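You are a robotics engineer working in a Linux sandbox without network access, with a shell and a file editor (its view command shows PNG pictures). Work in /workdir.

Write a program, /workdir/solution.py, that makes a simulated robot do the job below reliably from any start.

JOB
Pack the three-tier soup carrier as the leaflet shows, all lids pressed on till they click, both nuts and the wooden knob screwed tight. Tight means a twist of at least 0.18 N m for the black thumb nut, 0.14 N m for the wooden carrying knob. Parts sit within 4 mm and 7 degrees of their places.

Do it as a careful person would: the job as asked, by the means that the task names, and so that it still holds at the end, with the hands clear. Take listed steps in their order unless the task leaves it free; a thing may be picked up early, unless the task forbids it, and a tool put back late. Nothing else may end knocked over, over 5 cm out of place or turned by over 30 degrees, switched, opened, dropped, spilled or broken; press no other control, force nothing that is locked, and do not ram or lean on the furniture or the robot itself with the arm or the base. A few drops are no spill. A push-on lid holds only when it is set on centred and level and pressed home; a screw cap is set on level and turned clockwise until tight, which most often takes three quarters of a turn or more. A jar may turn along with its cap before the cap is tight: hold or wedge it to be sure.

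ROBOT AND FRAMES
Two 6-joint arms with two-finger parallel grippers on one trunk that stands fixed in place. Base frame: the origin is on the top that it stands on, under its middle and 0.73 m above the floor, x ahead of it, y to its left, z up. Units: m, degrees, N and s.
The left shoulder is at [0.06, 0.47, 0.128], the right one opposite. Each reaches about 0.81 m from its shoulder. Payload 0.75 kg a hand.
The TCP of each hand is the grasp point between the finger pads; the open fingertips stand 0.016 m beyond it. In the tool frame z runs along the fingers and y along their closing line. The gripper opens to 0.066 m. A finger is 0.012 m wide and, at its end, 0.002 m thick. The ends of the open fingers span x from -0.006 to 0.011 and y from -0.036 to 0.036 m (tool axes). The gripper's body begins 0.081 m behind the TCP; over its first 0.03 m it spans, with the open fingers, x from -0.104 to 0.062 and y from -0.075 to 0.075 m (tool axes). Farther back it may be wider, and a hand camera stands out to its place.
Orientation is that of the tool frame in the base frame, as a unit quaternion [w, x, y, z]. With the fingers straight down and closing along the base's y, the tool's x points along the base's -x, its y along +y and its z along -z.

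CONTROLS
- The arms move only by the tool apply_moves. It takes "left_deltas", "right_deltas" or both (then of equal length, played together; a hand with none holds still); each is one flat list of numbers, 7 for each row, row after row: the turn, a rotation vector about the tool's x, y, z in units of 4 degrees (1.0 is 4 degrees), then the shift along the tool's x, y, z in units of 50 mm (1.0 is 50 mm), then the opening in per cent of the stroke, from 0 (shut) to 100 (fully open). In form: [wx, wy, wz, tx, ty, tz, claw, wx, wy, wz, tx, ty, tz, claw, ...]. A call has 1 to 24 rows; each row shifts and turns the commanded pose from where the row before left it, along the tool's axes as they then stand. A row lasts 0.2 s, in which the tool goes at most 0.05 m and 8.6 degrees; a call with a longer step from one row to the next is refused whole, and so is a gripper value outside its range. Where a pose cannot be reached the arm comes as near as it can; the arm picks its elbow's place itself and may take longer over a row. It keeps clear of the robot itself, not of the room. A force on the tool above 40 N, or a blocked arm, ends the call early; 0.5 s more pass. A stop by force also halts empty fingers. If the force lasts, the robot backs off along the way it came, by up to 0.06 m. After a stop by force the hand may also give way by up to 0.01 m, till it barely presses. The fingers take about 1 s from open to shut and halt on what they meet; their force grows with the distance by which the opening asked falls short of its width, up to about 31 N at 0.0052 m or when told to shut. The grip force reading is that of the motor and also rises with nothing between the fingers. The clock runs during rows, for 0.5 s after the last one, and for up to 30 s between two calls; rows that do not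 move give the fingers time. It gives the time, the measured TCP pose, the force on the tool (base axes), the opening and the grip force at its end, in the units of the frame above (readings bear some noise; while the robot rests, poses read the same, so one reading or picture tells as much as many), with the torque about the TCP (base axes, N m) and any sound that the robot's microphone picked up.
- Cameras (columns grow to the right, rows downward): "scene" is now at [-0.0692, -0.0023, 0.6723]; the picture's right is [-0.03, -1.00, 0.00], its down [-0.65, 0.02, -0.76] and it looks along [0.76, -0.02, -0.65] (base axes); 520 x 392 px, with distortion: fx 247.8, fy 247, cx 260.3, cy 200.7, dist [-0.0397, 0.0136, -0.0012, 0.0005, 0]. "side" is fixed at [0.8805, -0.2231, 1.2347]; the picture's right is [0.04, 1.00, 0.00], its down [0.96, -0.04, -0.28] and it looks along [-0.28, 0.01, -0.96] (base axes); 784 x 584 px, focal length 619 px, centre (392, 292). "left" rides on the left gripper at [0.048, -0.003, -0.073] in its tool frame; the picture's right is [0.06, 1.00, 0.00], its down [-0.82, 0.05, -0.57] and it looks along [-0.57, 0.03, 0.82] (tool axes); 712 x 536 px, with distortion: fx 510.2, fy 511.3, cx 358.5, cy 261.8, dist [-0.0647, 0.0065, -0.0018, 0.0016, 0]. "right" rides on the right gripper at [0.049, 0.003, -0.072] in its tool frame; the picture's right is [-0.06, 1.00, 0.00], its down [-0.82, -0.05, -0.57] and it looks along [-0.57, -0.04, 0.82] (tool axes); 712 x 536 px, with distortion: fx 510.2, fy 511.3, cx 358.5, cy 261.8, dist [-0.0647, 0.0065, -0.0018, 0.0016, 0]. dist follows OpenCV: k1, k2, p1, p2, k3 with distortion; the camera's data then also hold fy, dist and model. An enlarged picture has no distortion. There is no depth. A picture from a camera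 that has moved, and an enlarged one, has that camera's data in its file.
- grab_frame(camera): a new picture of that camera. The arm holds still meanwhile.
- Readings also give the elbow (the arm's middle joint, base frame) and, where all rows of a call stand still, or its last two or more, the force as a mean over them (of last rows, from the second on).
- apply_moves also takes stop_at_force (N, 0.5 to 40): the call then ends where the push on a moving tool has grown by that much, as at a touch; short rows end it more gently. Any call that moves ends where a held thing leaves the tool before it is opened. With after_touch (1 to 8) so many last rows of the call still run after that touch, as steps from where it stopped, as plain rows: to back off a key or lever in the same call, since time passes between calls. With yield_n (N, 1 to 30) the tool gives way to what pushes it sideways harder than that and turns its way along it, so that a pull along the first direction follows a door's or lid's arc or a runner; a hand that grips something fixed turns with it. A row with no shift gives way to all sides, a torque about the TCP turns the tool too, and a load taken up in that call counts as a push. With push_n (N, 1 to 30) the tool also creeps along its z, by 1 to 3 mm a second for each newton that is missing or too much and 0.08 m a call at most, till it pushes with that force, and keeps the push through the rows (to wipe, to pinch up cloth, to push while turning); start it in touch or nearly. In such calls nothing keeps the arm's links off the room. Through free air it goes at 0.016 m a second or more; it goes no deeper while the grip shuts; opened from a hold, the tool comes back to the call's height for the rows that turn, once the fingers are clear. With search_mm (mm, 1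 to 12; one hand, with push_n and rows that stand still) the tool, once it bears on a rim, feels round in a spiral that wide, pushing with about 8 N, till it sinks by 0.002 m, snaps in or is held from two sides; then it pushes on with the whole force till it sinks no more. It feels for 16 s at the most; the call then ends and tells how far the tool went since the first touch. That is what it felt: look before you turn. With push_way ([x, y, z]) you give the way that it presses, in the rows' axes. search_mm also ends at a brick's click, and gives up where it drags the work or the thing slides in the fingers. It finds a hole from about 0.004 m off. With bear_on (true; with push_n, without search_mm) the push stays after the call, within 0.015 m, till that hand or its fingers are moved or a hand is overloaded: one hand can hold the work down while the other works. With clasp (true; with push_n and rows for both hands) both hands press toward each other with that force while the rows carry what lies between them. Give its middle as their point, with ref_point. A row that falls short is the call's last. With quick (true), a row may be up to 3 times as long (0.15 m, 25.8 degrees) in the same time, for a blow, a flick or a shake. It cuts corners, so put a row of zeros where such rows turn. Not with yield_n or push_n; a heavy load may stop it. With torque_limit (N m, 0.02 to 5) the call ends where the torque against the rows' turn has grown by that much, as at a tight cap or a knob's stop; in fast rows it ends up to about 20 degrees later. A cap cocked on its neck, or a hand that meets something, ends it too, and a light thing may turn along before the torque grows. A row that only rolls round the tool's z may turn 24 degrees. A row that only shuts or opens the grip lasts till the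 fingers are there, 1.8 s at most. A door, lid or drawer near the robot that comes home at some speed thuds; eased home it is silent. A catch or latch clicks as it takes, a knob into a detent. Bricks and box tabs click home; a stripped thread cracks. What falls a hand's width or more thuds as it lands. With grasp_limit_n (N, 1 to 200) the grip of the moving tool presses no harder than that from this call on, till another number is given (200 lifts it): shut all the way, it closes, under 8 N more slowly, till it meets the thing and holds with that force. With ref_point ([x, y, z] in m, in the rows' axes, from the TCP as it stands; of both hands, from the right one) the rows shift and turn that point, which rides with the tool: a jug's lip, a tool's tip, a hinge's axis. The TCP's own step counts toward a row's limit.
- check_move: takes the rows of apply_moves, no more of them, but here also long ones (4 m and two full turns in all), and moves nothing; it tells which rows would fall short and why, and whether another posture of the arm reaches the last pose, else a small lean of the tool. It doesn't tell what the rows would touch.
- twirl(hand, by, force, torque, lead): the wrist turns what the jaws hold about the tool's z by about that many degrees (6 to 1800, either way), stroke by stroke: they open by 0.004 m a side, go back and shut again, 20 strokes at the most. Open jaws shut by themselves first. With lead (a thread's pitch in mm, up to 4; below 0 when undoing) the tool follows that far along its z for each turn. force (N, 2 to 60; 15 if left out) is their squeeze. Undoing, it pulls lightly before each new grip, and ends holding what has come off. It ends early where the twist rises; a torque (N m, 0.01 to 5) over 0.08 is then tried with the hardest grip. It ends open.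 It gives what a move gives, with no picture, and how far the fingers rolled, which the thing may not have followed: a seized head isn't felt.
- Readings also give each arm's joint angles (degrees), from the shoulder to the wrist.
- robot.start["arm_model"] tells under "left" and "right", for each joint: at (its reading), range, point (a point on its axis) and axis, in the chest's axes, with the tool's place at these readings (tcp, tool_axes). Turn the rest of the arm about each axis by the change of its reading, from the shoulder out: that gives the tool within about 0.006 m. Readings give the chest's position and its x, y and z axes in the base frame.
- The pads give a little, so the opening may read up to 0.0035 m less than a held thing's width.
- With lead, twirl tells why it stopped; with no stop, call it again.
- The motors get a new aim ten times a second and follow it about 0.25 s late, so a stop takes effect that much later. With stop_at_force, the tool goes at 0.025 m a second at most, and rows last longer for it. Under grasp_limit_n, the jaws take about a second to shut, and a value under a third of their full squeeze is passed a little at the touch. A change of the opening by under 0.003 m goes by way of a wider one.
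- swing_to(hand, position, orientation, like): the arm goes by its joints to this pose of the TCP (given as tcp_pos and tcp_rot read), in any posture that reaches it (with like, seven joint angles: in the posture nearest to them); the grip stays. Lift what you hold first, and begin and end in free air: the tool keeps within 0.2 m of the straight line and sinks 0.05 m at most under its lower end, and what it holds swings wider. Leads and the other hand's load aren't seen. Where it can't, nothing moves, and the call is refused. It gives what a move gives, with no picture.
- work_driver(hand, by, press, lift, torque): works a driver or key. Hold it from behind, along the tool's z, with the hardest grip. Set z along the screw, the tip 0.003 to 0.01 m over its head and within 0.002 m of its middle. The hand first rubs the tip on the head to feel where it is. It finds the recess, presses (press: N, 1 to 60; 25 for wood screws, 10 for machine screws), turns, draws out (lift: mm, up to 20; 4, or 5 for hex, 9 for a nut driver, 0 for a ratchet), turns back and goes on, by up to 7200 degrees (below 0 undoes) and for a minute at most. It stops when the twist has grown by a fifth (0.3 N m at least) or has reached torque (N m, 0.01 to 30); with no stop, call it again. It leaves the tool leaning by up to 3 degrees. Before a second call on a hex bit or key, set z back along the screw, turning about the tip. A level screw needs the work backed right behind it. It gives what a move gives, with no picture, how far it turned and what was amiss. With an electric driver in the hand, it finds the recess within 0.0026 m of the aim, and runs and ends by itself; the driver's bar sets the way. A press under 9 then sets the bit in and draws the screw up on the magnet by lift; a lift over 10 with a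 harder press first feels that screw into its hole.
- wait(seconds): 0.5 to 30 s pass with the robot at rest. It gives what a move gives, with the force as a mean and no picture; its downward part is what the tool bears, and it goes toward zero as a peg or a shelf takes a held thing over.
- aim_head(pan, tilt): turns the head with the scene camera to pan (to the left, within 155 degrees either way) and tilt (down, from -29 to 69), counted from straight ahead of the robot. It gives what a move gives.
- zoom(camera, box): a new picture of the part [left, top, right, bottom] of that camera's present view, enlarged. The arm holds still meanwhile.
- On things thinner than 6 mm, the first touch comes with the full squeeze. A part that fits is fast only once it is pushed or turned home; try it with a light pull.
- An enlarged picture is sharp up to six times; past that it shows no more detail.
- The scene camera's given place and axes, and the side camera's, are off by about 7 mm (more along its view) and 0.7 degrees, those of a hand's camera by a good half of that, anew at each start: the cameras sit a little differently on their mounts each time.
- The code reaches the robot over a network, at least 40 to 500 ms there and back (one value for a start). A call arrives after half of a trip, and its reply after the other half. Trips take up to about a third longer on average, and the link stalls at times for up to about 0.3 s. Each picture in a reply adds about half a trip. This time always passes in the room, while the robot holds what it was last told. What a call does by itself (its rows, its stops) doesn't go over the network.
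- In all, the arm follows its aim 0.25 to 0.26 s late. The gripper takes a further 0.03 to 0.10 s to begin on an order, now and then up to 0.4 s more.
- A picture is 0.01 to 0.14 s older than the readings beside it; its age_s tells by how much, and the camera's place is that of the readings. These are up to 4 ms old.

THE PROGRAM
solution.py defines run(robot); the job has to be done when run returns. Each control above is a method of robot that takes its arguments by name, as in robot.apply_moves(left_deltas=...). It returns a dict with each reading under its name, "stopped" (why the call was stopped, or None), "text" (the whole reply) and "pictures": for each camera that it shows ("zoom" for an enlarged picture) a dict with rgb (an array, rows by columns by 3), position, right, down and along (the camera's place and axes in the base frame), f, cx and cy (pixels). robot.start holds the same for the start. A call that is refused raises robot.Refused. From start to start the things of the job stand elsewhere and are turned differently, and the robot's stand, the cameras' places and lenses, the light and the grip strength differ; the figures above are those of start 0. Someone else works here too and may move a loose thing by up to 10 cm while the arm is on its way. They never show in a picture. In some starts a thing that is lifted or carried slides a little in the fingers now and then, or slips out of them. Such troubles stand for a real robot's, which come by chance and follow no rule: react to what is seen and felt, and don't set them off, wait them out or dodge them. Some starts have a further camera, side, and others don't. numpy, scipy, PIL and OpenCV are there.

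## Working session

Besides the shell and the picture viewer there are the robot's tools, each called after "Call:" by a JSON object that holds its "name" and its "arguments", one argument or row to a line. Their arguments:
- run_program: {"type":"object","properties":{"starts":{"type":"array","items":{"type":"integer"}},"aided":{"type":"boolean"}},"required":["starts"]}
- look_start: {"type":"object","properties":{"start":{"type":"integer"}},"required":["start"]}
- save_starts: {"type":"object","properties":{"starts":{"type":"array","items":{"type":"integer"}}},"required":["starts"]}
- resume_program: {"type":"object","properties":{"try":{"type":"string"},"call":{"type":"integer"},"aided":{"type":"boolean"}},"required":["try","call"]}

Start 0 reads:
clock: 0.0
left_tcp_pos: [0.3327, 0.1162, 0.2205]
left_tcp_rot: [-0.004, 0.003, 1.0, 0.007]
left_ft_force: [-0.4, -0.4, 0.1]
left_ft_torque: [-0.05, 0.01, -0.01]
left_opening: 0.0659
left_gripper_force: 0.1
left_joint angles: [52.4, 18.4, 0.0, 66.6, 0.0, 96.0, 52.1]
left_elbow: [0.1519, 0.3501, 0.3941]
right_tcp_pos: [0.3268, -0.7158, 0.2309]
right_tcp_rot: [-0.011, 0.002, 1.0, 0.01]
right_ft_force: [-0.7, 0.7, -0.9]
right_ft_torque: [0.01, -0.03, 0.02]
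right_opening: 0.0659
right_gripper_force: 0.0
right_joint angles: [-42.6, 1.8, 0.0, 87.3, -0.1, 92.6, -42.4]
right_elbow: [0.111, -0.5171, 0.426]
chest position: [-0.0, -0.0002, 0.1279]
chest axes: [[1.0, 0.0, 0.0], [0.0, 1.0, 0.0], [0.0, 0.0, 1.0]]
head pan, tilt: [-1.5, 40.5]
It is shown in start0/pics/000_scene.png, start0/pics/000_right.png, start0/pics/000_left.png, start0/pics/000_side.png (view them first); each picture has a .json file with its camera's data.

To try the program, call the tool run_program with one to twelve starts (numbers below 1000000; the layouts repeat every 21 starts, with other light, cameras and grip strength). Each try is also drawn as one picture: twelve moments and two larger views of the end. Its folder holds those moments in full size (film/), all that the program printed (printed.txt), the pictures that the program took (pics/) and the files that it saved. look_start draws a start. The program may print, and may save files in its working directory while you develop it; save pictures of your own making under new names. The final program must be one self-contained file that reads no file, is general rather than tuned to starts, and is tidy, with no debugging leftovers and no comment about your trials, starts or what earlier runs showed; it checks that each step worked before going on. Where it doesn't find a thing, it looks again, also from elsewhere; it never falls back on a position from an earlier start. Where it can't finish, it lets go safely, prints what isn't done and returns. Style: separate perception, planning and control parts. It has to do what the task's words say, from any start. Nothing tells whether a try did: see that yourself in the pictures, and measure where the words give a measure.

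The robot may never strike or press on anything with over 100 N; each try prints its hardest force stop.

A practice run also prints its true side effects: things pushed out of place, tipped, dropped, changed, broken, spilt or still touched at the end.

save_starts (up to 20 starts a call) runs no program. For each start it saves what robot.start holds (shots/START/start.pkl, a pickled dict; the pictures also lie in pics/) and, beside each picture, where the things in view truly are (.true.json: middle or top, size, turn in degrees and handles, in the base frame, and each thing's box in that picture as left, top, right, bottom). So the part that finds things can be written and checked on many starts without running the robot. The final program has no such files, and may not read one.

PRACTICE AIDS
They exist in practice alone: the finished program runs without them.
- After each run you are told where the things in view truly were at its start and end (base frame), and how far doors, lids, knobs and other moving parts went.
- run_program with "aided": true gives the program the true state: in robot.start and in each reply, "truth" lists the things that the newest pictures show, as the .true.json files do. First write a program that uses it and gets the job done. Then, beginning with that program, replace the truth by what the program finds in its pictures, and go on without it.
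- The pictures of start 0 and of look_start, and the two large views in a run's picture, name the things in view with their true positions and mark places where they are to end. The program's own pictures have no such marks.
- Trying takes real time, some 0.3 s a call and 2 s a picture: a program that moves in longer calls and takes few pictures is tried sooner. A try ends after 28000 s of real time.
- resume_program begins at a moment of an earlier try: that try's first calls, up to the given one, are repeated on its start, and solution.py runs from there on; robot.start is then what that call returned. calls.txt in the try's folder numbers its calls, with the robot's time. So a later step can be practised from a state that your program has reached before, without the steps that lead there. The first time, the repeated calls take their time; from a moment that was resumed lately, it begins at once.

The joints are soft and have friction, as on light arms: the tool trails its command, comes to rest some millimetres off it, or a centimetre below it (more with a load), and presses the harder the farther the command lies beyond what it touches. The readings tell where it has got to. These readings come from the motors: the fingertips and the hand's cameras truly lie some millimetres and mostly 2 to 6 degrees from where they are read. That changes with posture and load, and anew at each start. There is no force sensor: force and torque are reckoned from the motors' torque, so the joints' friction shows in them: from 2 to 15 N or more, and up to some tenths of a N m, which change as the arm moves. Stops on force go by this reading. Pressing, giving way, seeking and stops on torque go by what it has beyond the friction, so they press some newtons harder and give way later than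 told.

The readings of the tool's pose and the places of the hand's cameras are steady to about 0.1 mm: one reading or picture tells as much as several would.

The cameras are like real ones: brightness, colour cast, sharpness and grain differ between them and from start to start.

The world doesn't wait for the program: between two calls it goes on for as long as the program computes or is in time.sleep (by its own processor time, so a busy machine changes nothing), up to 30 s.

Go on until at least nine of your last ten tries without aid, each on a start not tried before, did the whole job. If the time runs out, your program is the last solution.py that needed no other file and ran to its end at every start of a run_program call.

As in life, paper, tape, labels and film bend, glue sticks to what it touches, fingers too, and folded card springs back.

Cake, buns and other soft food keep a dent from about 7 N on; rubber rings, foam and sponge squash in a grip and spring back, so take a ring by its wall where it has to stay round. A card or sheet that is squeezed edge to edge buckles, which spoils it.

```bash
cd /workdir; ls -laR . | head -50; cat start0/pics/*.json; nproc; free -g; python3 -c "import cv2, scipy, numpy; print(cv2.__version__, scipy.__version__, numpy.__version__)"; pip list 2>/dev/null
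```

```text
.:
total 16
drwxr-xr-x  4 agent agent 4096 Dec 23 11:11 .
drwxr-xr-x 22 root  root  4096 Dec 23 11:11 ..
drwxr-xr-x  2 agent agent 4096 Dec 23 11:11 pics
drwxr-xr-x  3 agent agent 4096 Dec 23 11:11 start0

./pics:
total 8
drwxr-xr-x 2 agent agent 4096 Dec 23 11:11 .
drwxr-xr-x 4 agent agent 4096 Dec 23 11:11 ..

./start0:
total 12
drwxr-xr-x 3 agent agent 4096 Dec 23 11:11 .
drwxr-xr-x 4 agent agent 4096 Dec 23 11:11 ..
drwxr-xr-x 2 agent agent 4096 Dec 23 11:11 pics

./start0/pics:
total 1916
drwxr-xr-x 2 agent agent   4096 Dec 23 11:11 .
drwxr-xr-x 3 agent agent   4096 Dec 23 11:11 ..
-rw-r--r-- 1 agent agent    276 Jan  1  1970 000_left.json
-rw-r--r-- 1 agent agent 510197 Jan  1  1970 000_left.png
-rw-r--r-- 1 agent agent    277 Jan  1  1970 000_right.json
-rw-r--r-- 1 agent agent 407338 Jan  1  1970 000_right.png
-rw-r--r-- 1 agent agent    280 Jan  1  1970 000_scene.json
-rw-r--r-- 1 agent agent 296620 Jan  1  1970 000_scene.png
-rw-r--r-- 1 agent agent    197 Jan  1  1970 000_side.json
-rw-r--r-- 1 agent agent 715087 Jan  1  1970 000_side.png
{"position": [0.2853, 0.1116, 0.2941], "right": [-0.0559, 0.9983, 0.0134], "down": [0.8219, 0.0384, 0.5685], "along": [0.567, 0.0428, -0.8226], "f": 510.2, "cx": 358.5, "cy": 261.8, "fy": 511.3, "dist": [-0.0647, 0.0065, -0.0018, 0.0016, 0], "model": "radial", "age_s": 0.034}{"position": [0.28, -0.7141, 0.3052], "right": [0.0628, 0.9979, 0.0166], "down": [0.8291, -0.0615, 0.5559], "along": [0.5556, -0.0212, -0.8312], "f": 510.2, "cx": 358.5, "cy": 261.8, "fy": 511.3, "dist": [-0.0647, 0.0065, -0.0018, 0.0016, 0], "model": "radial", "age_s": 0.047}{"position": [-0.0692, -0.0023, 0.6723], "right": [-0.0256, -0.9997, 0.0], "down": [-0.6487, 0.0166, -0.7609], "along": [0.7606, -0.0195, -0.6489], "f": 247.8, "cx": 260.3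, "cy": 200.7, "fy": 247.0, "dist": [-0.0397, 0.0136, -0.0012, 0.0005, 0], "model": "radial", "age_s": 0.041}{"position": [0.8805, -0.2231, 1.2347], "right": [0.0447, 0.999, 0.0], "down": [0.9577, -0.0429, -0.2846], "along": [-0.2844, 0.0127, -0.9586], "f": 619.2, "cx": 392.0, "cy": 292.0, "age_s": 0.118}2
               total        used        free      shared  buff/cache   available
Mem:               3           0           3           0           0           3
Swap:              0           0           0
4.12.0 1.16.1 2.3.5
```

View /workdir/start0/pics/000_scene.png

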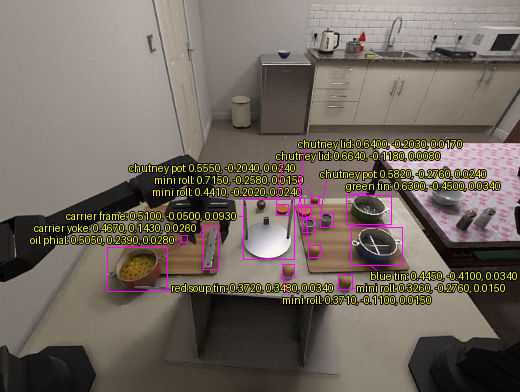

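View /workdir/start0/pics/000_side.png

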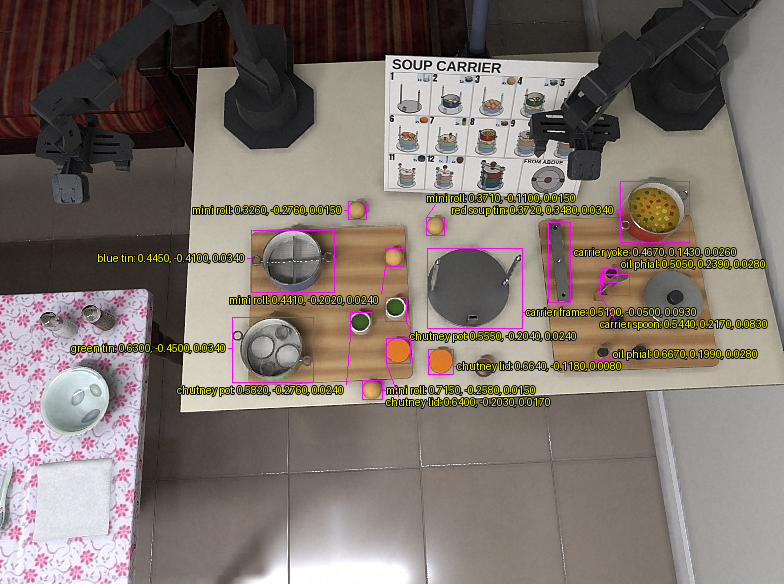

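View /workdir/start0/pics/000_left.png

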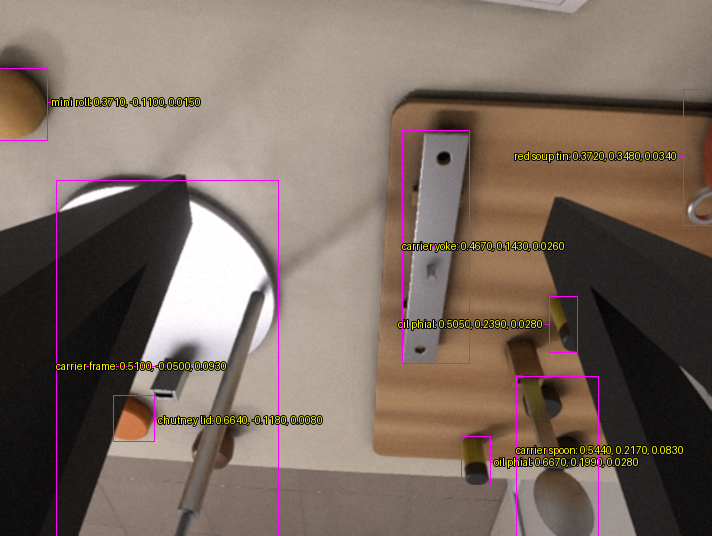

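View /workdir/start0/pics/000_right.png

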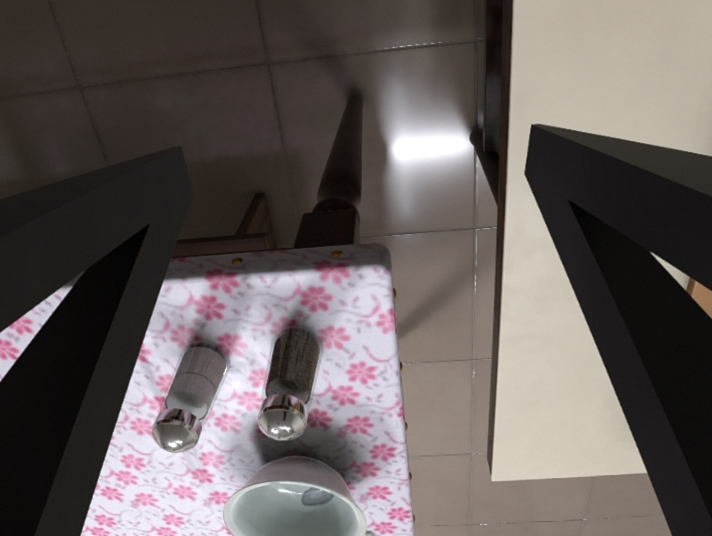

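Call:
{"name": "save_starts", "arguments": {
  "starts": [0,1,2,3,4,5,6,7,8,9,10,11]
}}

```text
shots/0: start.pkl, pics/000_scene.true.json, pics/000_right.true.json, pics/000_left.true.json, pics/000_side.true.json
shots/1: start.pkl, pics/000_scene.true.json, pics/000_right.true.json, pics/000_left.true.json, pics/000_side.true.json
shots/2: start.pkl, pics/000_scene.true.json, pics/000_right.true.json, pics/000_left.true.json, pics/000_side.true.json
shots/3: start.pkl, pics/000_scene.true.json, pics/000_right.true.json, pics/000_left.true.json, pics/000_side.true.json
shots/4: start.pkl, pics/000_scene.true.json, pics/000_right.true.json, pics/000_left.true.json, pics/000_side.true.json
shots/5: start.pkl, pics/000_scene.true.json, pics/000_right.true.json, pics/000_left.true.json, pics/000_side.true.json
shots/6: start.pkl, pics/000_scene.true.json, pics/000_right.true.json, pics/000_left.true.json, pics/000_side.true.json
shots/7: start.pkl, pics/000_scene.true.json, pics/000_right.true.json, pics/000_left.true.json, pics/000_side.true.json
shots/8: start.pkl, pics/000_scene.true.json, pics/000_right.true.json, pics/000_left.true.json, pics/000_side.true.json
shots/9: start.pkl, pics/000_scene.true.json, pics/000_right.true.json, pics/000_left.true.json, pics/000_side.true.json
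shots/10: start.pkl, pics/000_scene.true.json, pics/000_right.true.json, pics/000_left.true.json, pics/000_side.true.json
shots/11: start.pkl, pics/000_scene.true.json, pics/000_right.true.json, pics/000_left.true.json, pics/000_side.true.json
```

```bash
cd /workdir; ls shots/0 shots/0/pics; cat shots/0/pics/000_side.true.json; echo; python3 -c "
import pickle
d=pickle.load(open('shots/0/start.pkl','rb'))
for k,v in d.items():
    if k=='pictures':
        for c,p in v.items(): print(c,{a:(b if a!='rgb' else b.shape) for a,b in p.items()})
    else: print(k,repr(v))
"
```

```text
shots/0:
pics
start.pkl

shots/0/pics:
000_left.json
000_left.png
000_left.true.json
000_right.json
000_right.png
000_right.true.json
000_scene.json
000_scene.png
000_scene.true.json
000_side.json
000_side.png
000_side.true.json
{"time_s": 0.0, "things": [{"name": "carrier frame", "centre": [0.51, -0.05, 0.093], "size": [0.172, 0.172, 0.187], "yaw": 90.0, "tilt": 0, "foot_top_z": [0.0, 0.187], "box": [427, 248, 522, 328]}, {"name": "blue tin", "centre": [0.445, -0.41, 0.034], "size": [0.169, 0.121, 0.05], "yaw": 90.0, "tilt": 0, "foot_top_z": [0.009, 0.059], "handles": [[0.503, -0.41, 0.053]], "box": [251, 230, 334, 292]}, {"name": "green tin", "centre": [0.63, -0.45, 0.034], "size": [0.169, 0.121, 0.05], "yaw": -112.0, "tilt": 0, "foot_top_z": [0.009, 0.059], "handles": [[0.576, -0.428, 0.053]], "box": [232, 317, 313, 382]}, {"name": "red soup tin", "centre": [0.372, 0.348, 0.034], "size": [0.169, 0.121, 0.05], "yaw": -65.0, "tilt": 0, "foot_top_z": [0.009, 0.059], "handles": [[0.319, 0.324, 0.053]], "box": [620, 181, 689, 242]}, {"name": "mini roll", "centre": [0.371, -0.11, 0.015], "size": [0.039, 0.039, 0.03], "yaw": -133.0, "tilt": 0, "foot_top_z": [0.0, 0.03], "box": [426, 217, 444, 235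]}, {"name": "mini roll", "centre": [0.441, -0.202, 0.024], "size": [0.039, 0.039, 0.03], "yaw": 17.0, "tilt": 0, "foot_top_z": [0.009, 0.039], "box": [385, 248, 403, 266]}, {"name": "mini roll", "centre": [0.715, -0.258, 0.015], "size": [0.039, 0.039, 0.03], "yaw": 21.0, "tilt": 0, "foot_top_z": [0.0, 0.03], "box": [362, 380, 382, 399]}, {"name": "mini roll", "centre": [0.326, -0.276, 0.015], "size": [0.039, 0.039, 0.03], "yaw": 127.0, "tilt": 0, "foot_top_z": [0.0, 0.03], "box": [348, 201, 366, 219]}, {"name": "chutney pot", "centre": [0.582, -0.276, 0.024], "size": [0.042, 0.042, 0.029], "yaw": -179.0, "tilt": 0, "foot_top_z": [0.009, 0.038], "box": [350, 312, 371, 335]}, {"name": "oil phial", "centre": [0.667, 0.199, 0.028], "size": [0.02, 0.02, 0.038], "yaw": 148.0, "tilt": 0, "foot_top_z": [0.009, 0.047], "box": [593, 347, 609, 360]}, {"name": "chutney pot", "centre": [0.555, -0.204, 0.024], "size": [0.042, 0.042, 0.029], "yaw": 90.0, "tilt": 0, "foot_top_z": [0.009, 0.038], "box": [385, 297, 406, 321]}, {"name": "oil phial", "centre": [0.505, 0.239, 0.028], "size": [0.02, 0.02, 0.038], "yaw": 171.0, "tilt": 0, "foot_top_z": [0.009, 0.047], "box": [602, 268, 617, 282]}, {"name": "carrier yoke", "centre": [0.467, 0.143, 0.026], "size": [0.176, 0.024, 0.018], "yaw": 180.0, "tilt": 0, "foot_top_z": [0.017, 0.035], "box": [548, 222, 570, 302]}, {"name": "carrier spoon", "centre": [0.544, 0.217, 0.083], "size": [0.032, 0.006, 0.147], "yaw": 90.0, "tilt": 2, "foot_top_z": [0.009, 0.156], "box": [600, 274, 629, 295]}, {"name": "chutney lid", "centre": [0.664, -0.118, 0.008], "size": [0.049, 0.049, 0.015], "yaw": 25.0, "tilt": 0, "foot_top_z": [0.0, 0.015], "box": [428, 349, 453, 374]}, {"name": "chutney lid", "centre": [0.64, -0.203, 0.017], "size": [0.049, 0.049, 0.015],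 "yaw": 90.0, "tilt": 0, "foot_top_z": [0.009, 0.024], "box": [386, 338, 410, 363]}]}
stopped None
text 'clock: 0.0\nleft_tcp_pos: [0.3327, 0.1162, 0.2205]\nleft_tcp_rot: [-0.004, 0.003, 1.0, 0.007]\nleft_ft_force: [-0.4, -0.4, 0.1]\nleft_ft_torque: [-0.05, 0.01, -0.01]\nleft_opening: 0.0659\nleft_gripper_force: 0.1\nleft_joint angles: [52.4, 18.4, 0.0, 66.6, 0.0, 96.0, 52.1]\nleft_elbow: [0.1519, 0.3501, 0.3941]\nright_tcp_pos: [0.3268, -0.7158, 0.2309]\nright_tcp_rot: [-0.011, 0.002, 1.0, 0.01]\nright_ft_force: [-0.7, 0.7, -0.9]\nright_ft_torque: [0.01, -0.03, 0.02]\nright_opening: 0.0659\nright_gripper_force: 0.0\nright_joint angles: [-42.6, 1.8, 0.0, 87.3, -0.1, 92.6, -42.4]\nright_elbow: [0.111, -0.5171, 0.426]\nchest position: [-0.0, -0.0002, 0.1279]\nchest axes: [[1.0, 0.0, 0.0], [0.0, 1.0, 0.0], [0.0, 0.0, 1.0]]\nhead pan, tilt: [-1.5, 40.5]'
clock 0.0
left_tcp_pos [0.3327, 0.1162, 0.2205]
left_tcp_rot [-0.004, 0.003, 1.0, 0.007]
left_ft_force [-0.4, -0.4, 0.1]
left_ft_torque [-0.05, 0.01, -0.01]
left_opening 0.0659
left_gripper_force 0.1
left_joint angles [52.4, 18.4, 0.0, 66.6, 0.0, 96.0, 52.1]
left_elbow [0.1519, 0.3501, 0.3941]
right_tcp_pos [0.3268, -0.7158, 0.2309]
right_tcp_rot [-0.011, 0.002, 1.0, 0.01]
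right_ft_force [-0.7, 0.7, -0.9]
right_ft_torque [0.01, -0.03, 0.02]
right_opening 0.0659
right_gripper_force 0.0
right_joint angles [-42.6, 1.8, 0.0, 87.3, -0.1, 92.6, -42.4]
right_elbow [0.111, -0.5171, 0.426]
chest position [-0.0, -0.0002, 0.1279]
chest axes [[1.0, 0.0, 0.0], [0.0, 1.0, 0.0], [0.0, 0.0, 1.0]]
head pan, tilt [-1.5, 40.5]
scene {'position': array([-0.0692, -0.0023,  0.6723]), 'right': array([-0.0256, -0.9997,  0.    ]), 'down': array([-0.6487,  0.0166, -0.7609]), 'along': array([ 0.7606, -0.0195, -0.6489]), 'f': 247.8, 'cx': 260.3, 'cy': 200.7, 'fy': 247.0, 'dist': array([-0.0397,  0.0136, -0.0012,  0.0005,  0.    ]), 'model': 'radial', 'age_s': 0.041, 'rgb': (392, 520, 3)}
right {'position': array([ 0.28  , -0.7141,  0.3052]), 'right': array([0.0628, 0.9979, 0.0166]), 'down': array([ 0.8291, -0.0615,  0.5559]), 'along': array([ 0.5556, -0.0212, -0.8312]), 'f': 510.2, 'cx': 358.5, 'cy': 261.8, 'fy': 511.3, 'dist': array([-0.0647,  0.0065, -0.0018,  0.0016,  0.    ]), 'model': 'radial', 'age_s': 0.047, 'rgb': (536, 712, 3)}
left {'position': array([0.2853, 0.1116, 0.2941]), 'right': array([-0.0559,  0.9983,  0.0134]), 'down': array([0.8219, 0.0384, 0.5685]), 'along': array([ 0.567 ,  0.0428, -0.8226]), 'f': 510.2, 'cx': 358.5, 'cy': 261.8, 'fy': 511.3, 'dist': array([-0.0647,  0.0065, -0.0018,  0.0016,  0.    ]), 'model': 'radial', 'age_s': 0.034, 'rgb': (536, 712, 3)}
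side {'position': array([ 0.8805, -0.2231,  1.2347]), 'right': array([0.0447, 0.999 , 0.    ]), 'down': array([ 0.9577, -0.0429, -0.2846]), 'along': array([-0.2844,  0.0127, -0.9586]), 'f': 619.2, 'cx': 392.0, 'cy': 292.0, 'age_s': 0.118, 'rgb': (584, 784, 3)}
arm_model {'left': {'at': [52.39, 18.39, 0.0, 66.57, -0.01, 96.0, 52.06], 'range': [[-175.0, 175.0], [-104.0, 70.0], [0.0, 0.0], [2.0, 178.0], [-175.0, 175.0], [-105.0, 126.0], [-175.0, 175.0]], 'point': [[0.06, 0.47, -0.048], [0.06, 0.47, 0.0], [0.06, 0.47, 0.0], [0.1522, 0.3503, 0.2659], [0.2738, 0.1924, 0.2835], [0.3346, 0.1135, 0.2923], [0.3336, 0.1149, 0.1876]], 'axis': [[0.0, 0.0, -1.0], [0.7922, 0.6103, 0.0], [0.0, 0.0, 0.0], [0.7922, 0.6103, 0.0], [-0.6079, 0.7891, -0.0879], [0.7922, 0.6103, 0.0001], [0.0101, -0.0133, 0.9999]], 'slides': [False, False, False, False, False, False, False], 'tcp': [0.3327, 0.1162, 0.0926], 'tool_axes': [[-0.9999, 0.0049, 0.0094], [0.005, 0.9999, 0.0133], [-0.0093, 0.0133, -0.9999]]}, 'right': {'at': [-42.58, 1.78, 0.0, 87.35, -0.13, 92.59, -42.4], 'range': [[-175.0, 175.0], [-104.0, 70.0], [0.0, 0.0], [2.0, 178.0], [-175.0, 175.0], [-105.0, 126.0], [-175.0, 175.0]], 'point': [[0.06, -0.47, -0.048], [0.06, -0.47, 0.0], [0.06, -0.47, 0.0], [0.1107, -0.5166, 0.298], [0.2579, -0.6519, 0.3011], [0.3316, -0.7195, 0.3026], [0.3291, -0.7176, 0.1979]], 'axis': [[0.0, 0.0, 1.0], [0.6766, 0.7364, 0.0], [0.0, 0.0, 0.0], [0.6766, 0.7364, 0.0], [0.7363, -0.6765, 0.0152], [0.6766, 0.7363, -0.0023], [-0.0236, 0.0186, -0.9995]], 'slides': [False, False, False, False, False, False, False], 'tcp': [0.3269, -0.7158, 0.1029], 'tool_axes': [[-0.9997, 0.0038, 0.0229], [0.0043, 0.9998, 0.0185], [-0.0228, 0.0186, -0.9996]]}}
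```

```bash
cd /workdir; mkdir -p v; python3 -c "
import pickle,cv2,numpy as np
ims=[]
for s in range(12):
    d=pickle.load(open(f'shots/{s}/start.pkl','rb'))
    print(s,list(d['pictures']),d['left_tcp_pos'],d['right_tcp_pos'],d['head pan, tilt'],d['chest position'],d['pictures']['scene']['position'], d['pictures'].get('side',{}).get('position'), d['arm_model']['left']['point'][0], d['arm_model']['right']['point'][0])
    ims.append(d['pictures']['side']['rgb'][:,:,::-1])
for k in range(3):
    a=ims[4*k:4*k+4]
    cv2.imwrite(f'v/side{k}.png',np.vstack([np.hstack(a[:2]),np.hstack(a[2:])]))
"
```

```text
0 ['scene', 'right', 'left', 'side'] [0.3327, 0.1162, 0.2205] [0.3268, -0.7158, 0.2309] [-1.5, 40.5] [-0.0, -0.0002, 0.1279] [-0.0692 -0.0023  0.6723] [ 0.8805 -0.2231  1.2347] [0.06, 0.47, -0.048] [0.06, -0.47, -0.048]
1 ['scene', 'right', 'left', 'side'] [0.3309, 0.1217, 0.2216] [0.3038, -0.1793, 0.242] [-1.7, 48.6] [0.0001, -0.0001, 0.1278] [-0.0763 -0.0026  0.6599] [ 1.0036 -0.0789  1.5198] [0.06, 0.47, -0.048] [0.06, -0.47, -0.048]
2 ['scene', 'right', 'left', 'side'] [0.3145, 0.159, 0.2223] [0.3216, -0.1446, 0.2223] [-1.3, 45.5] [0.0001, -0.0001, 0.128] [-0.0733 -0.0019  0.6646] [ 0.6988 -0.0837  1.5535] [0.06, 0.47, -0.048] [0.06, -0.47, -0.048]
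3 ['scene', 'right', 'left', 'side'] [0.2747, 0.0883, 0.2793] [0.3215, -0.1435, 0.2212] [-9.1, 54.2] [0.0001, -0.0001, 0.1281] [-0.0833 -0.0123  0.652 ] [0.5979 0.1611 1.1414] [0.06, 0.47, -0.048] [0.06, -0.47, -0.048]
4 ['scene', 'right', 'left', 'side'] [0.3322, 0.1178, 0.2694] [0.3017, -0.1829, 0.2669] [-3.2, 46.0] [0.0, -0.0001, 0.128] [-0.0739 -0.0049  0.6638] [0.6622 0.0203 1.1778] [0.06, 0.47, -0.048] [0.06, -0.47, -0.048]
5 ['scene', 'right', 'left', 'side'] [0.322, 0.1438, 0.2211] [0.3333, -0.1159, 0.2425] [1.5, 55.5] [-0.0001, -0.0001, 0.1279] [-0.0838  0.002   0.6503] [0.8381 0.2247 1.1007] [0.06, 0.47, -0.048] [0.06, -0.47, -0.048]
6 ['scene', 'right', 'left', 'side'] [0.3158, 0.1574, 0.2674] [0.3575, -0.6788, 0.2375] [1.0, 48.0] [0.0, -0.0001, 0.1279] [-0.0758  0.0015  0.6607] [ 0.818  -0.0753  1.276 ] [0.06, 0.47, -0.048] [0.06, -0.47, -0.048]
7 ['scene', 'right', 'left', 'side'] [0.3318, 0.1187, 0.2642] [0.3084, -0.1716, 0.2731] [-1.0, 46.9] [-0.0, -0.0, 0.128] [-0.0747 -0.0015  0.6624] [ 0.8151 -0.2815  1.1225] [0.06, 0.47, -0.048] [0.06, -0.47, -0.048]
8 ['scene', 'right', 'left', 'side'] [0.3228, 0.1422, 0.2426] [0.2701, -0.1012, 0.2694] [-5.4, 54.1] [-0.0001, -0.0001, 0.1282] [-0.0826 -0.0073  0.6521] [ 0.752  -0.0525  1.1428] [0.06, 0.47, -0.048] [0.06, -0.47, -0.048]
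9 ['scene', 'right', 'left', 'side'] [0.3326, 0.117, 0.2208] [0.3169, -0.1555, 0.2753] [1.6, 41.4] [-0.0, 0.0001, 0.128] [-0.0699  0.0025  0.6709] [ 0.8045 -0.0792  1.1539] [0.06, 0.47, -0.048] [0.06, -0.47, -0.048]
10 ['scene', 'right', 'left', 'side'] [0.3392, 0.0953, 0.2464] [0.3101, -0.1688, 0.291] [-7.6, 47.9] [0.0001, 0.0, 0.128] [-0.0763 -0.0112  0.6609] [0.6358 0.0687 1.1724] [0.06, 0.47, -0.048] [0.06, -0.47, -0.048]
11 ['scene', 'right', 'left', 'side'] [0.2958, 0.1931, 0.3087] [0.2844, -0.0483, 0.2565] [7.2, 54.4] [0.0001, 0.0001, 0.128] [-0.0831  0.0096  0.6518] [0.8902 0.0123 1.1217] [0.06, 0.47, -0.048] [0.06, -0.47, -0.048]
```

View /workdir/v/side0.png

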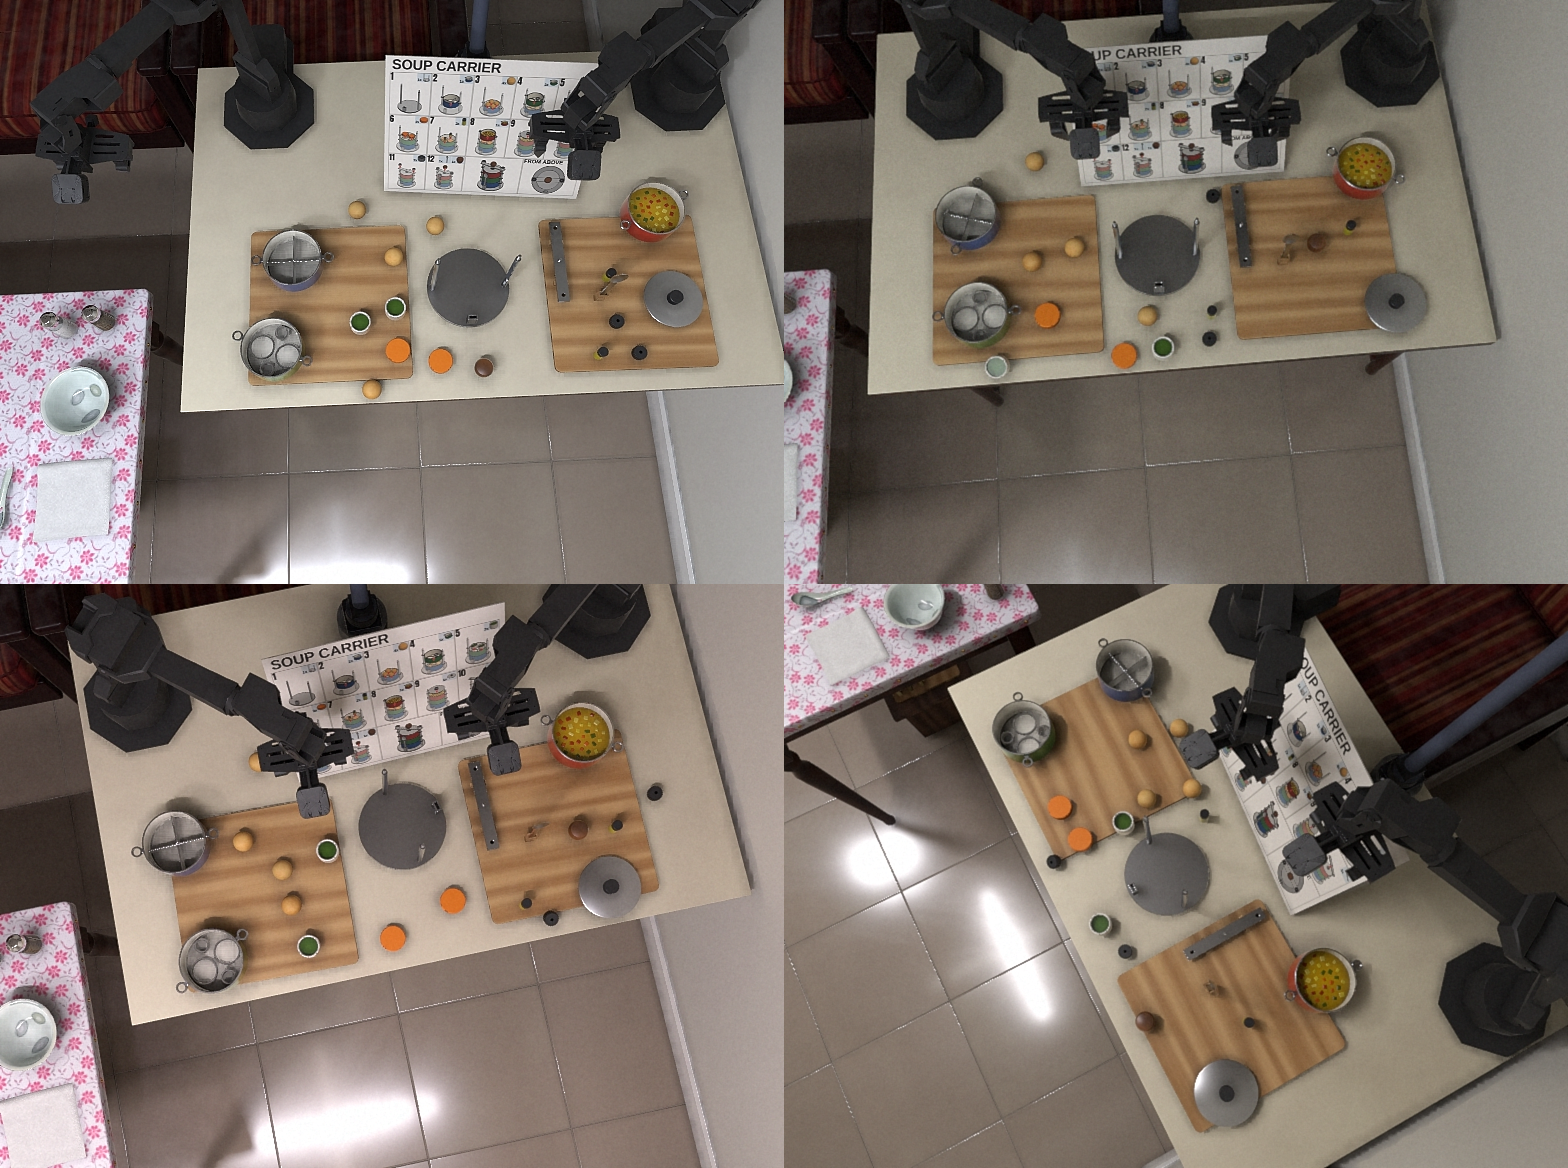

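View /workdir/v/side1.png

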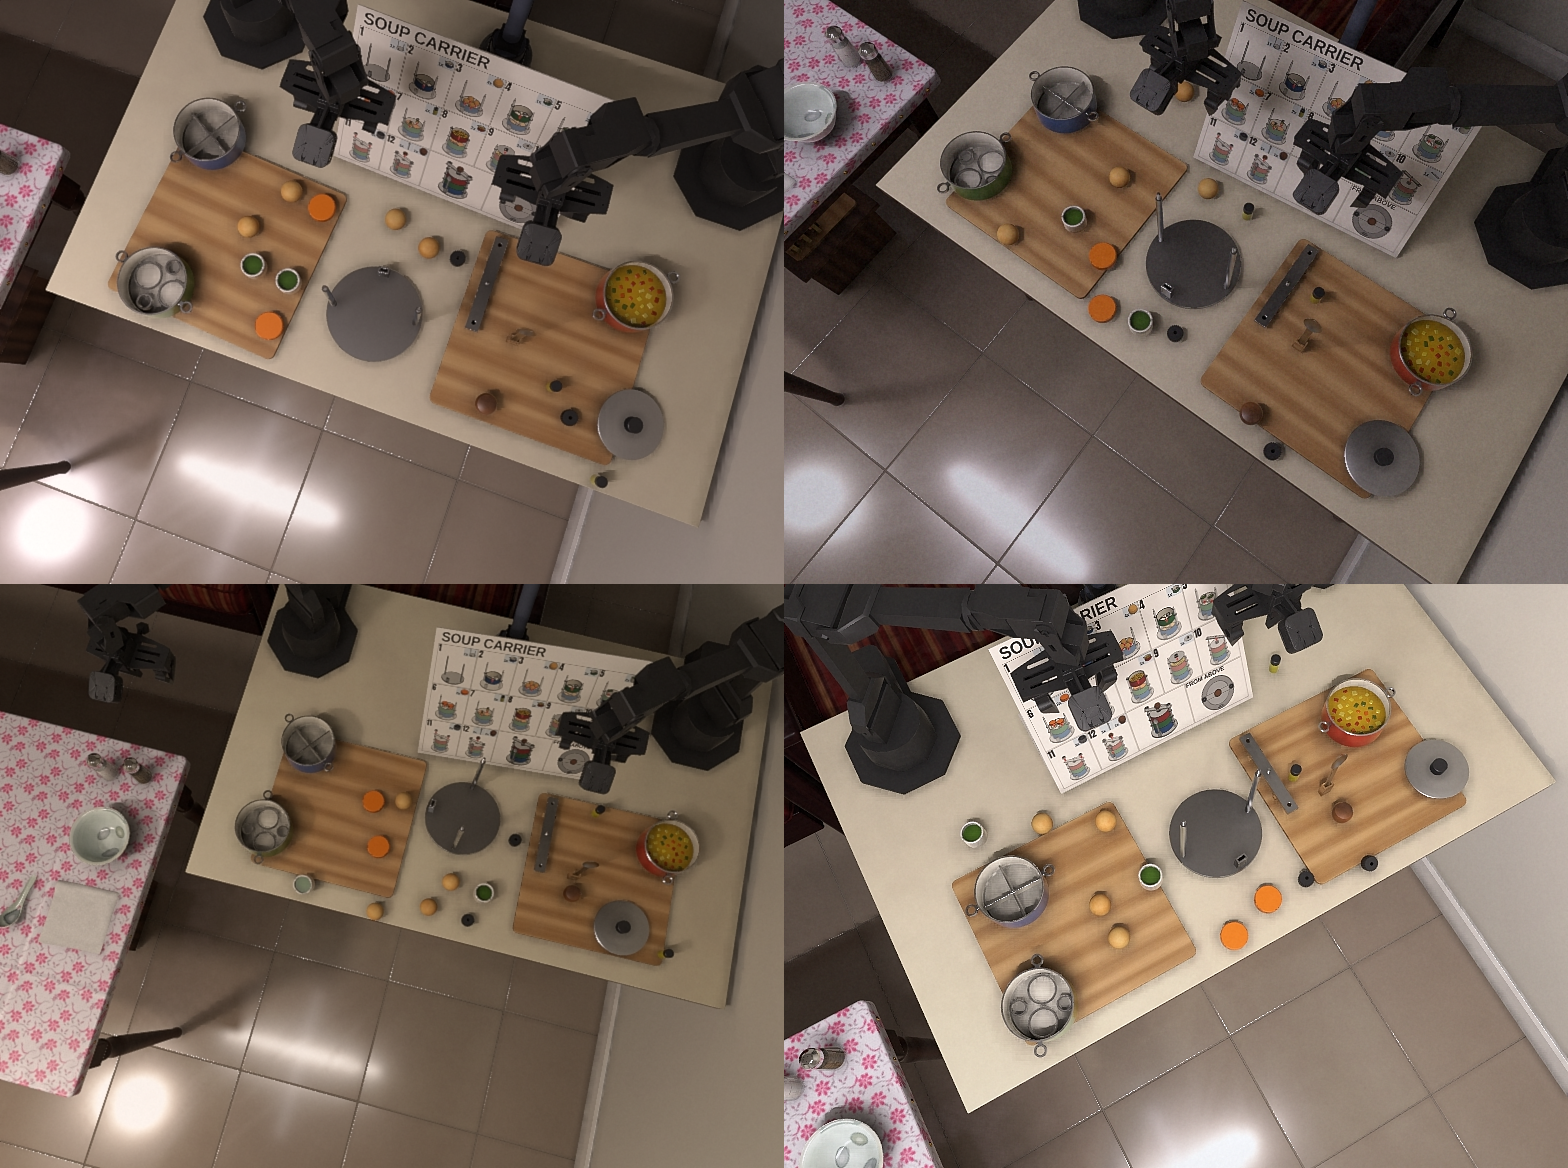

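```bash
cd /workdir; cat > solution.py <<'EOF'
import json
def run(robot):
    print(json.dumps(robot.start.get('truth')))
    print([a for a in dir(robot)])
    r=robot.apply_moves(left_deltas=[0,0,0,0,0.9,-0.3,100]*9)
    print(r['text'], r.keys(), list(r['pictures']))
    for box in ([380,50,590,205],[380,65,490,150],[475,65,585,150],[380,115,490,200],[475,115,585,200],[410,230,540,335],[225,220,345,310],[215,305,335,395],[530,215,650,305],[580,260,710,370],[345,290,465,390]):
        r=robot.zoom(camera='side',box=box)
    print(r['text'], r['pictures']['zoom']['rgb'].shape)
EOF
```

```text
(no output)
```

Call:
{"name": "run_program", "arguments": {
  "starts": [0],
  "aided": true
}}

```text
start 0: the program ran to its end; ended at 8 s after 12 calls; force stops 0; side effects: none; picture: runs/002_start0/film.png
truly, at the start (base frame, m): carrier frame middle [0.51, -0.05, 0.093], turned 90.0 degrees; blue tin middle [0.445, -0.41, 0.034], turned 90.0 degrees; green tin middle [0.63, -0.45, 0.034], turned -112.0 degrees; red soup tin middle [0.372, 0.348, 0.034], turned -65.0 degrees; mini roll middle [0.371, -0.11, 0.015], turned -133.0 degrees; mini roll middle [0.441, -0.202, 0.024], turned 17.0 degrees; mini roll middle [0.715, -0.258, 0.015], turned 21.0 degrees; mini roll middle [0.326, -0.276, 0.015], turned 127.0 degrees; chutney pot middle [0.582, -0.276, 0.024], turned -179.0 degrees; oil phial middle [0.667, 0.199, 0.028], turned 148.0 degrees; chutney pot middle [0.555, -0.204, 0.024], turned 90.0 degrees; oil phial middle [0.505, 0.239, 0.028], turned 171.0 degrees; carrier yoke middle [0.467, 0.143, 0.026], turned 180.0 degrees; carrier spoon middle [0.544, 0.217, 0.083], turned 90.0 degrees; chutney lid middle [0.664, -0.118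, 0.008], turned 25.0 degrees; chutney lid middle [0.64, -0.203, 0.017], turned 90.0 degrees
truly, at the end (base frame, m): carrier frame middle [0.51, -0.05, 0.093], turned 90.0 degrees; blue tin middle [0.445, -0.41, 0.034], turned 90.0 degrees; green tin middle [0.63, -0.45, 0.034], turned -112.0 degrees; red soup tin middle [0.372, 0.348, 0.034], turned -65.0 degrees; mini roll middle [0.371, -0.11, 0.015], turned -133.0 degrees; mini roll middle [0.441, -0.202, 0.024], turned 17.0 degrees; mini roll middle [0.715, -0.258, 0.015], turned 21.0 degrees; mini roll middle [0.326, -0.276, 0.015], turned 127.0 degrees; chutney pot middle [0.582, -0.276, 0.024], turned -179.0 degrees; oil phial middle [0.667, 0.199, 0.028], turned 148.0 degrees; chutney pot middle [0.555, -0.204, 0.024], turned 90.0 degrees; oil phial middle [0.505, 0.239, 0.028], turned 171.0 degrees; carrier yoke middle [0.467, 0.143, 0.026], turned 180.0 degrees; carrier spoon middle [0.544, 0.217, 0.083], turned 90.0 degrees; chutney lid middle [0.664, -0.118, 0.008], turned 25.0 degrees; chutney lid middle [0.64, -0.203, 0.017], turned 90.0 degrees
09, 0.038]}, {"name": "oil phial", "centre": [0.505, 0.239, 0.028], "size": [0.02, 0.02, 0.038], "yaw": 171.0, "tilt": 0, "foot_top_z": [0.009, 0.047]}, {"name": "carrier yoke", "centre": [0.467, 0.143, 0.026], "size": [0.176, 0.024, 0.018], "yaw": 180.0, "tilt": 0, "foot_top_z": [0.017, 0.035]}, {"name": "carrier spoon", "centre": [0.544, 0.217, 0.083], "size": [0.032, 0.006, 0.147], "yaw": 90.0, "tilt": 2, "foot_top_z": [0.009, 0.156]}, {"name": "chutney lid", "centre": [0.664, -0.118, 0.008], "size": [0.049, 0.049, 0.015], "yaw": 25.0, "tilt": 0, "foot_top_z": [0.0, 0.015]}, {"name": "chutney lid", "centre": [0.64, -0.203, 0.017], "size": [0.049, 0.049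, 0.015], "yaw": 90.0, "tilt": 0, "foot_top_z": [0.009, 0.024]}]
['Refused', '__class__', '__delattr__', '__dict__', '__dir__', '__doc__', '__eq__', '__firstlineno__', '__format__', '__ge__', '__getattr__', '__getattribute__', '__getstate__', '__gt__', '__hash__', '__init__', '__init_subclass__', '__le__', '__lt__', '__module__', '__ne__', '__new__', '__reduce__', '__reduce_ex__', '__repr__', '__setattr__', '__sizeof__', '__static_attributes__', '__str__', '__subclasshook__', '__weakref__', '_answer', '_n', 'start']
clock: 2.5
left_tcp_pos: [0.3336, 0.5204, 0.3573]
left_tcp_rot: [-0.004, 0.001, 1.0, -0.001]
left_ft_force: [-6.1, -1.1, -8.3]
left_ft_torque: [0.12, -0.25, 0.05]
left_opening: 0.0659
left_gripper_force: 0.0
left_joint angles: [-10.4, -10.0, 0.0, 75.7, 0.0, 114.9, -10.6]
left_elbow: [0.0671, 0.471, 0.4343]
right_tcp_pos: [0.327, -0.7156, 0.2309]
right_tcp_rot: [-0.01, 0.002, 1.0, 0.01]
right_ft_force: [0.2, -0.1, 0.9]
right_ft_torque: [-0.03, 0.07, -0.03]
right_opening: 0.0659
right_gripper_force: 0.1
right_joint angles: [-42.6, 1.8, 0.0, 87.4, 0.0, 92.6, -42.5]
right_elbow: [0.111, -0.5171, 0.426]
left joints allow a turn about the tool's z of: [160.0, -180.0]
chest position: [-0.0, -0.0002, 0.1279]
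chest axes: [[1.0, 0.0, 0.0], [0.0, 1.0, 0.0], [0.0, 0.0, 1.0]]
head pan, tilt: [-1.5, 40.5] dict_keys(['stopped', 'text', 'clock', 'left_tcp_pos', 'left_tcp_rot', 'left_ft_force', 'left_ft_torque', 'left_opening', 'left_gripper_force', 'left_joint angles', 'left_elbow', 'right_tcp_pos', 'right_tcp_rot', 'right_ft_force', 'right_ft_torque', 'right_opening', 'right_gripper_force', 'right_joint angles', 'right_elbow', "left joints allow a turn about the tool's z of", 'chest position', 'chest axes', 'head pan, tilt', 'truth', 'pictures']) []
5.84 times; it has an f, cx and cy of its own (584, 784, 3)
```

```bash
cd /workdir; ls -R runs; cat runs/002_start0/calls.txt; head -c 1500 runs/002_start0/printed.txt
```

```text
runs:
002_start0

runs/002_start0:
calls.txt
film
film.png
pics
printed.txt
solution.py

runs/002_start0/film:
00_0s.png
01_0s.png
02_0s.png
03_5s.png
04_5s.png
05_5s.png
06_5s.png
07_5s.png
08_5s.png
09_8s.png
10_8s.png
11_8s.png

runs/002_start0/pics:
000_left.json
000_left.png
000_right.json
000_right.png
000_scene.json
000_scene.png
000_side.json
000_side.png
002_zoom.json
002_zoom.png
003_zoom.json
003_zoom.png
004_zoom.json
004_zoom.png
005_zoom.json
005_zoom.png
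006_zoom.json
006_zoom.png
007_zoom.json
007_zoom.png
009_zoom.json
009_zoom.png
010_zoom.json
010_zoom.png
011_zoom.json
011_zoom.png
012_zoom.json
012_zoom.png
013_zoom.json
013_zoom.png
1 2.5 s apply_moves
2 2.8 s zoom
3 3.4 s zoom
4 3.8 s zoom
5 4.3 s zoom
6 4.8 s zoom
7 5.2 s zoom
8 5.7 s zoom
9 6.2 s zoom
10 6.6 s zoom
11 7.1 s zoom
12 7.5 s zoom
[{"name": "carrier frame", "centre": [0.51, -0.05, 0.093], "size": [0.172, 0.172, 0.187], "yaw": 90.0, "tilt": 0, "foot_top_z": [0.0, 0.187]}, {"name": "blue tin", "centre": [0.445, -0.41, 0.034], "size": [0.169, 0.121, 0.05], "yaw": 90.0, "tilt": 0, "foot_top_z": [0.009, 0.059], "handles": [[0.503, -0.41, 0.053]]}, {"name": "green tin", "centre": [0.63, -0.45, 0.034], "size": [0.169, 0.121, 0.05], "yaw": -112.0, "tilt": 0, "foot_top_z": [0.009, 0.059], "handles": [[0.576, -0.428, 0.053]]}, {"name": "red soup tin", "centre": [0.372, 0.348, 0.034], "size": [0.169, 0.121, 0.05], "yaw": -65.0, "tilt": 0, "foot_top_z": [0.009, 0.059], "handles": [[0.319, 0.324, 0.053]]}, {"name": "mini roll", "centre": [0.371, -0.11, 0.015], "size": [0.039, 0.039, 0.03], "yaw": -133.0, "tilt": 0, "foot_top_z": [0.0, 0.03]}, {"name": "mini roll", "centre": [0.441, -0.202, 0.024], "size": [0.039, 0.039, 0.03], "yaw": 17.0, "tilt": 0, "foot_top_z": [0.009, 0.039]}, {"name": "mini roll", "centre": [0.715, -0.258, 0.015], "size": [0.039, 0.039, 0.03], "yaw": 21.0, "tilt": 0, "foot_top_z": [0.0, 0.03]}, {"name": "mini roll", "centre": [0.326, -0.276, 0.015], "size": [0.039, 0.039, 0.03], "yaw": 127.0, "tilt": 0, "foot_top_z": [0.0, 0.03]}, {"name": "chutney pot", "centre": [0.582, -0.276, 0.024], "size": [0.042, 0.042, 0.029], "yaw": -179.0, "tilt": 0, "foot_top_z": [0.009, 0.038]}, {"name": "oil phial", "centre": [0.667, 0.199, 0.028], "size": [0.02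, 0.02, 0.038], "yaw": 148.0, "tilt": 0, "foot_top_z"
```

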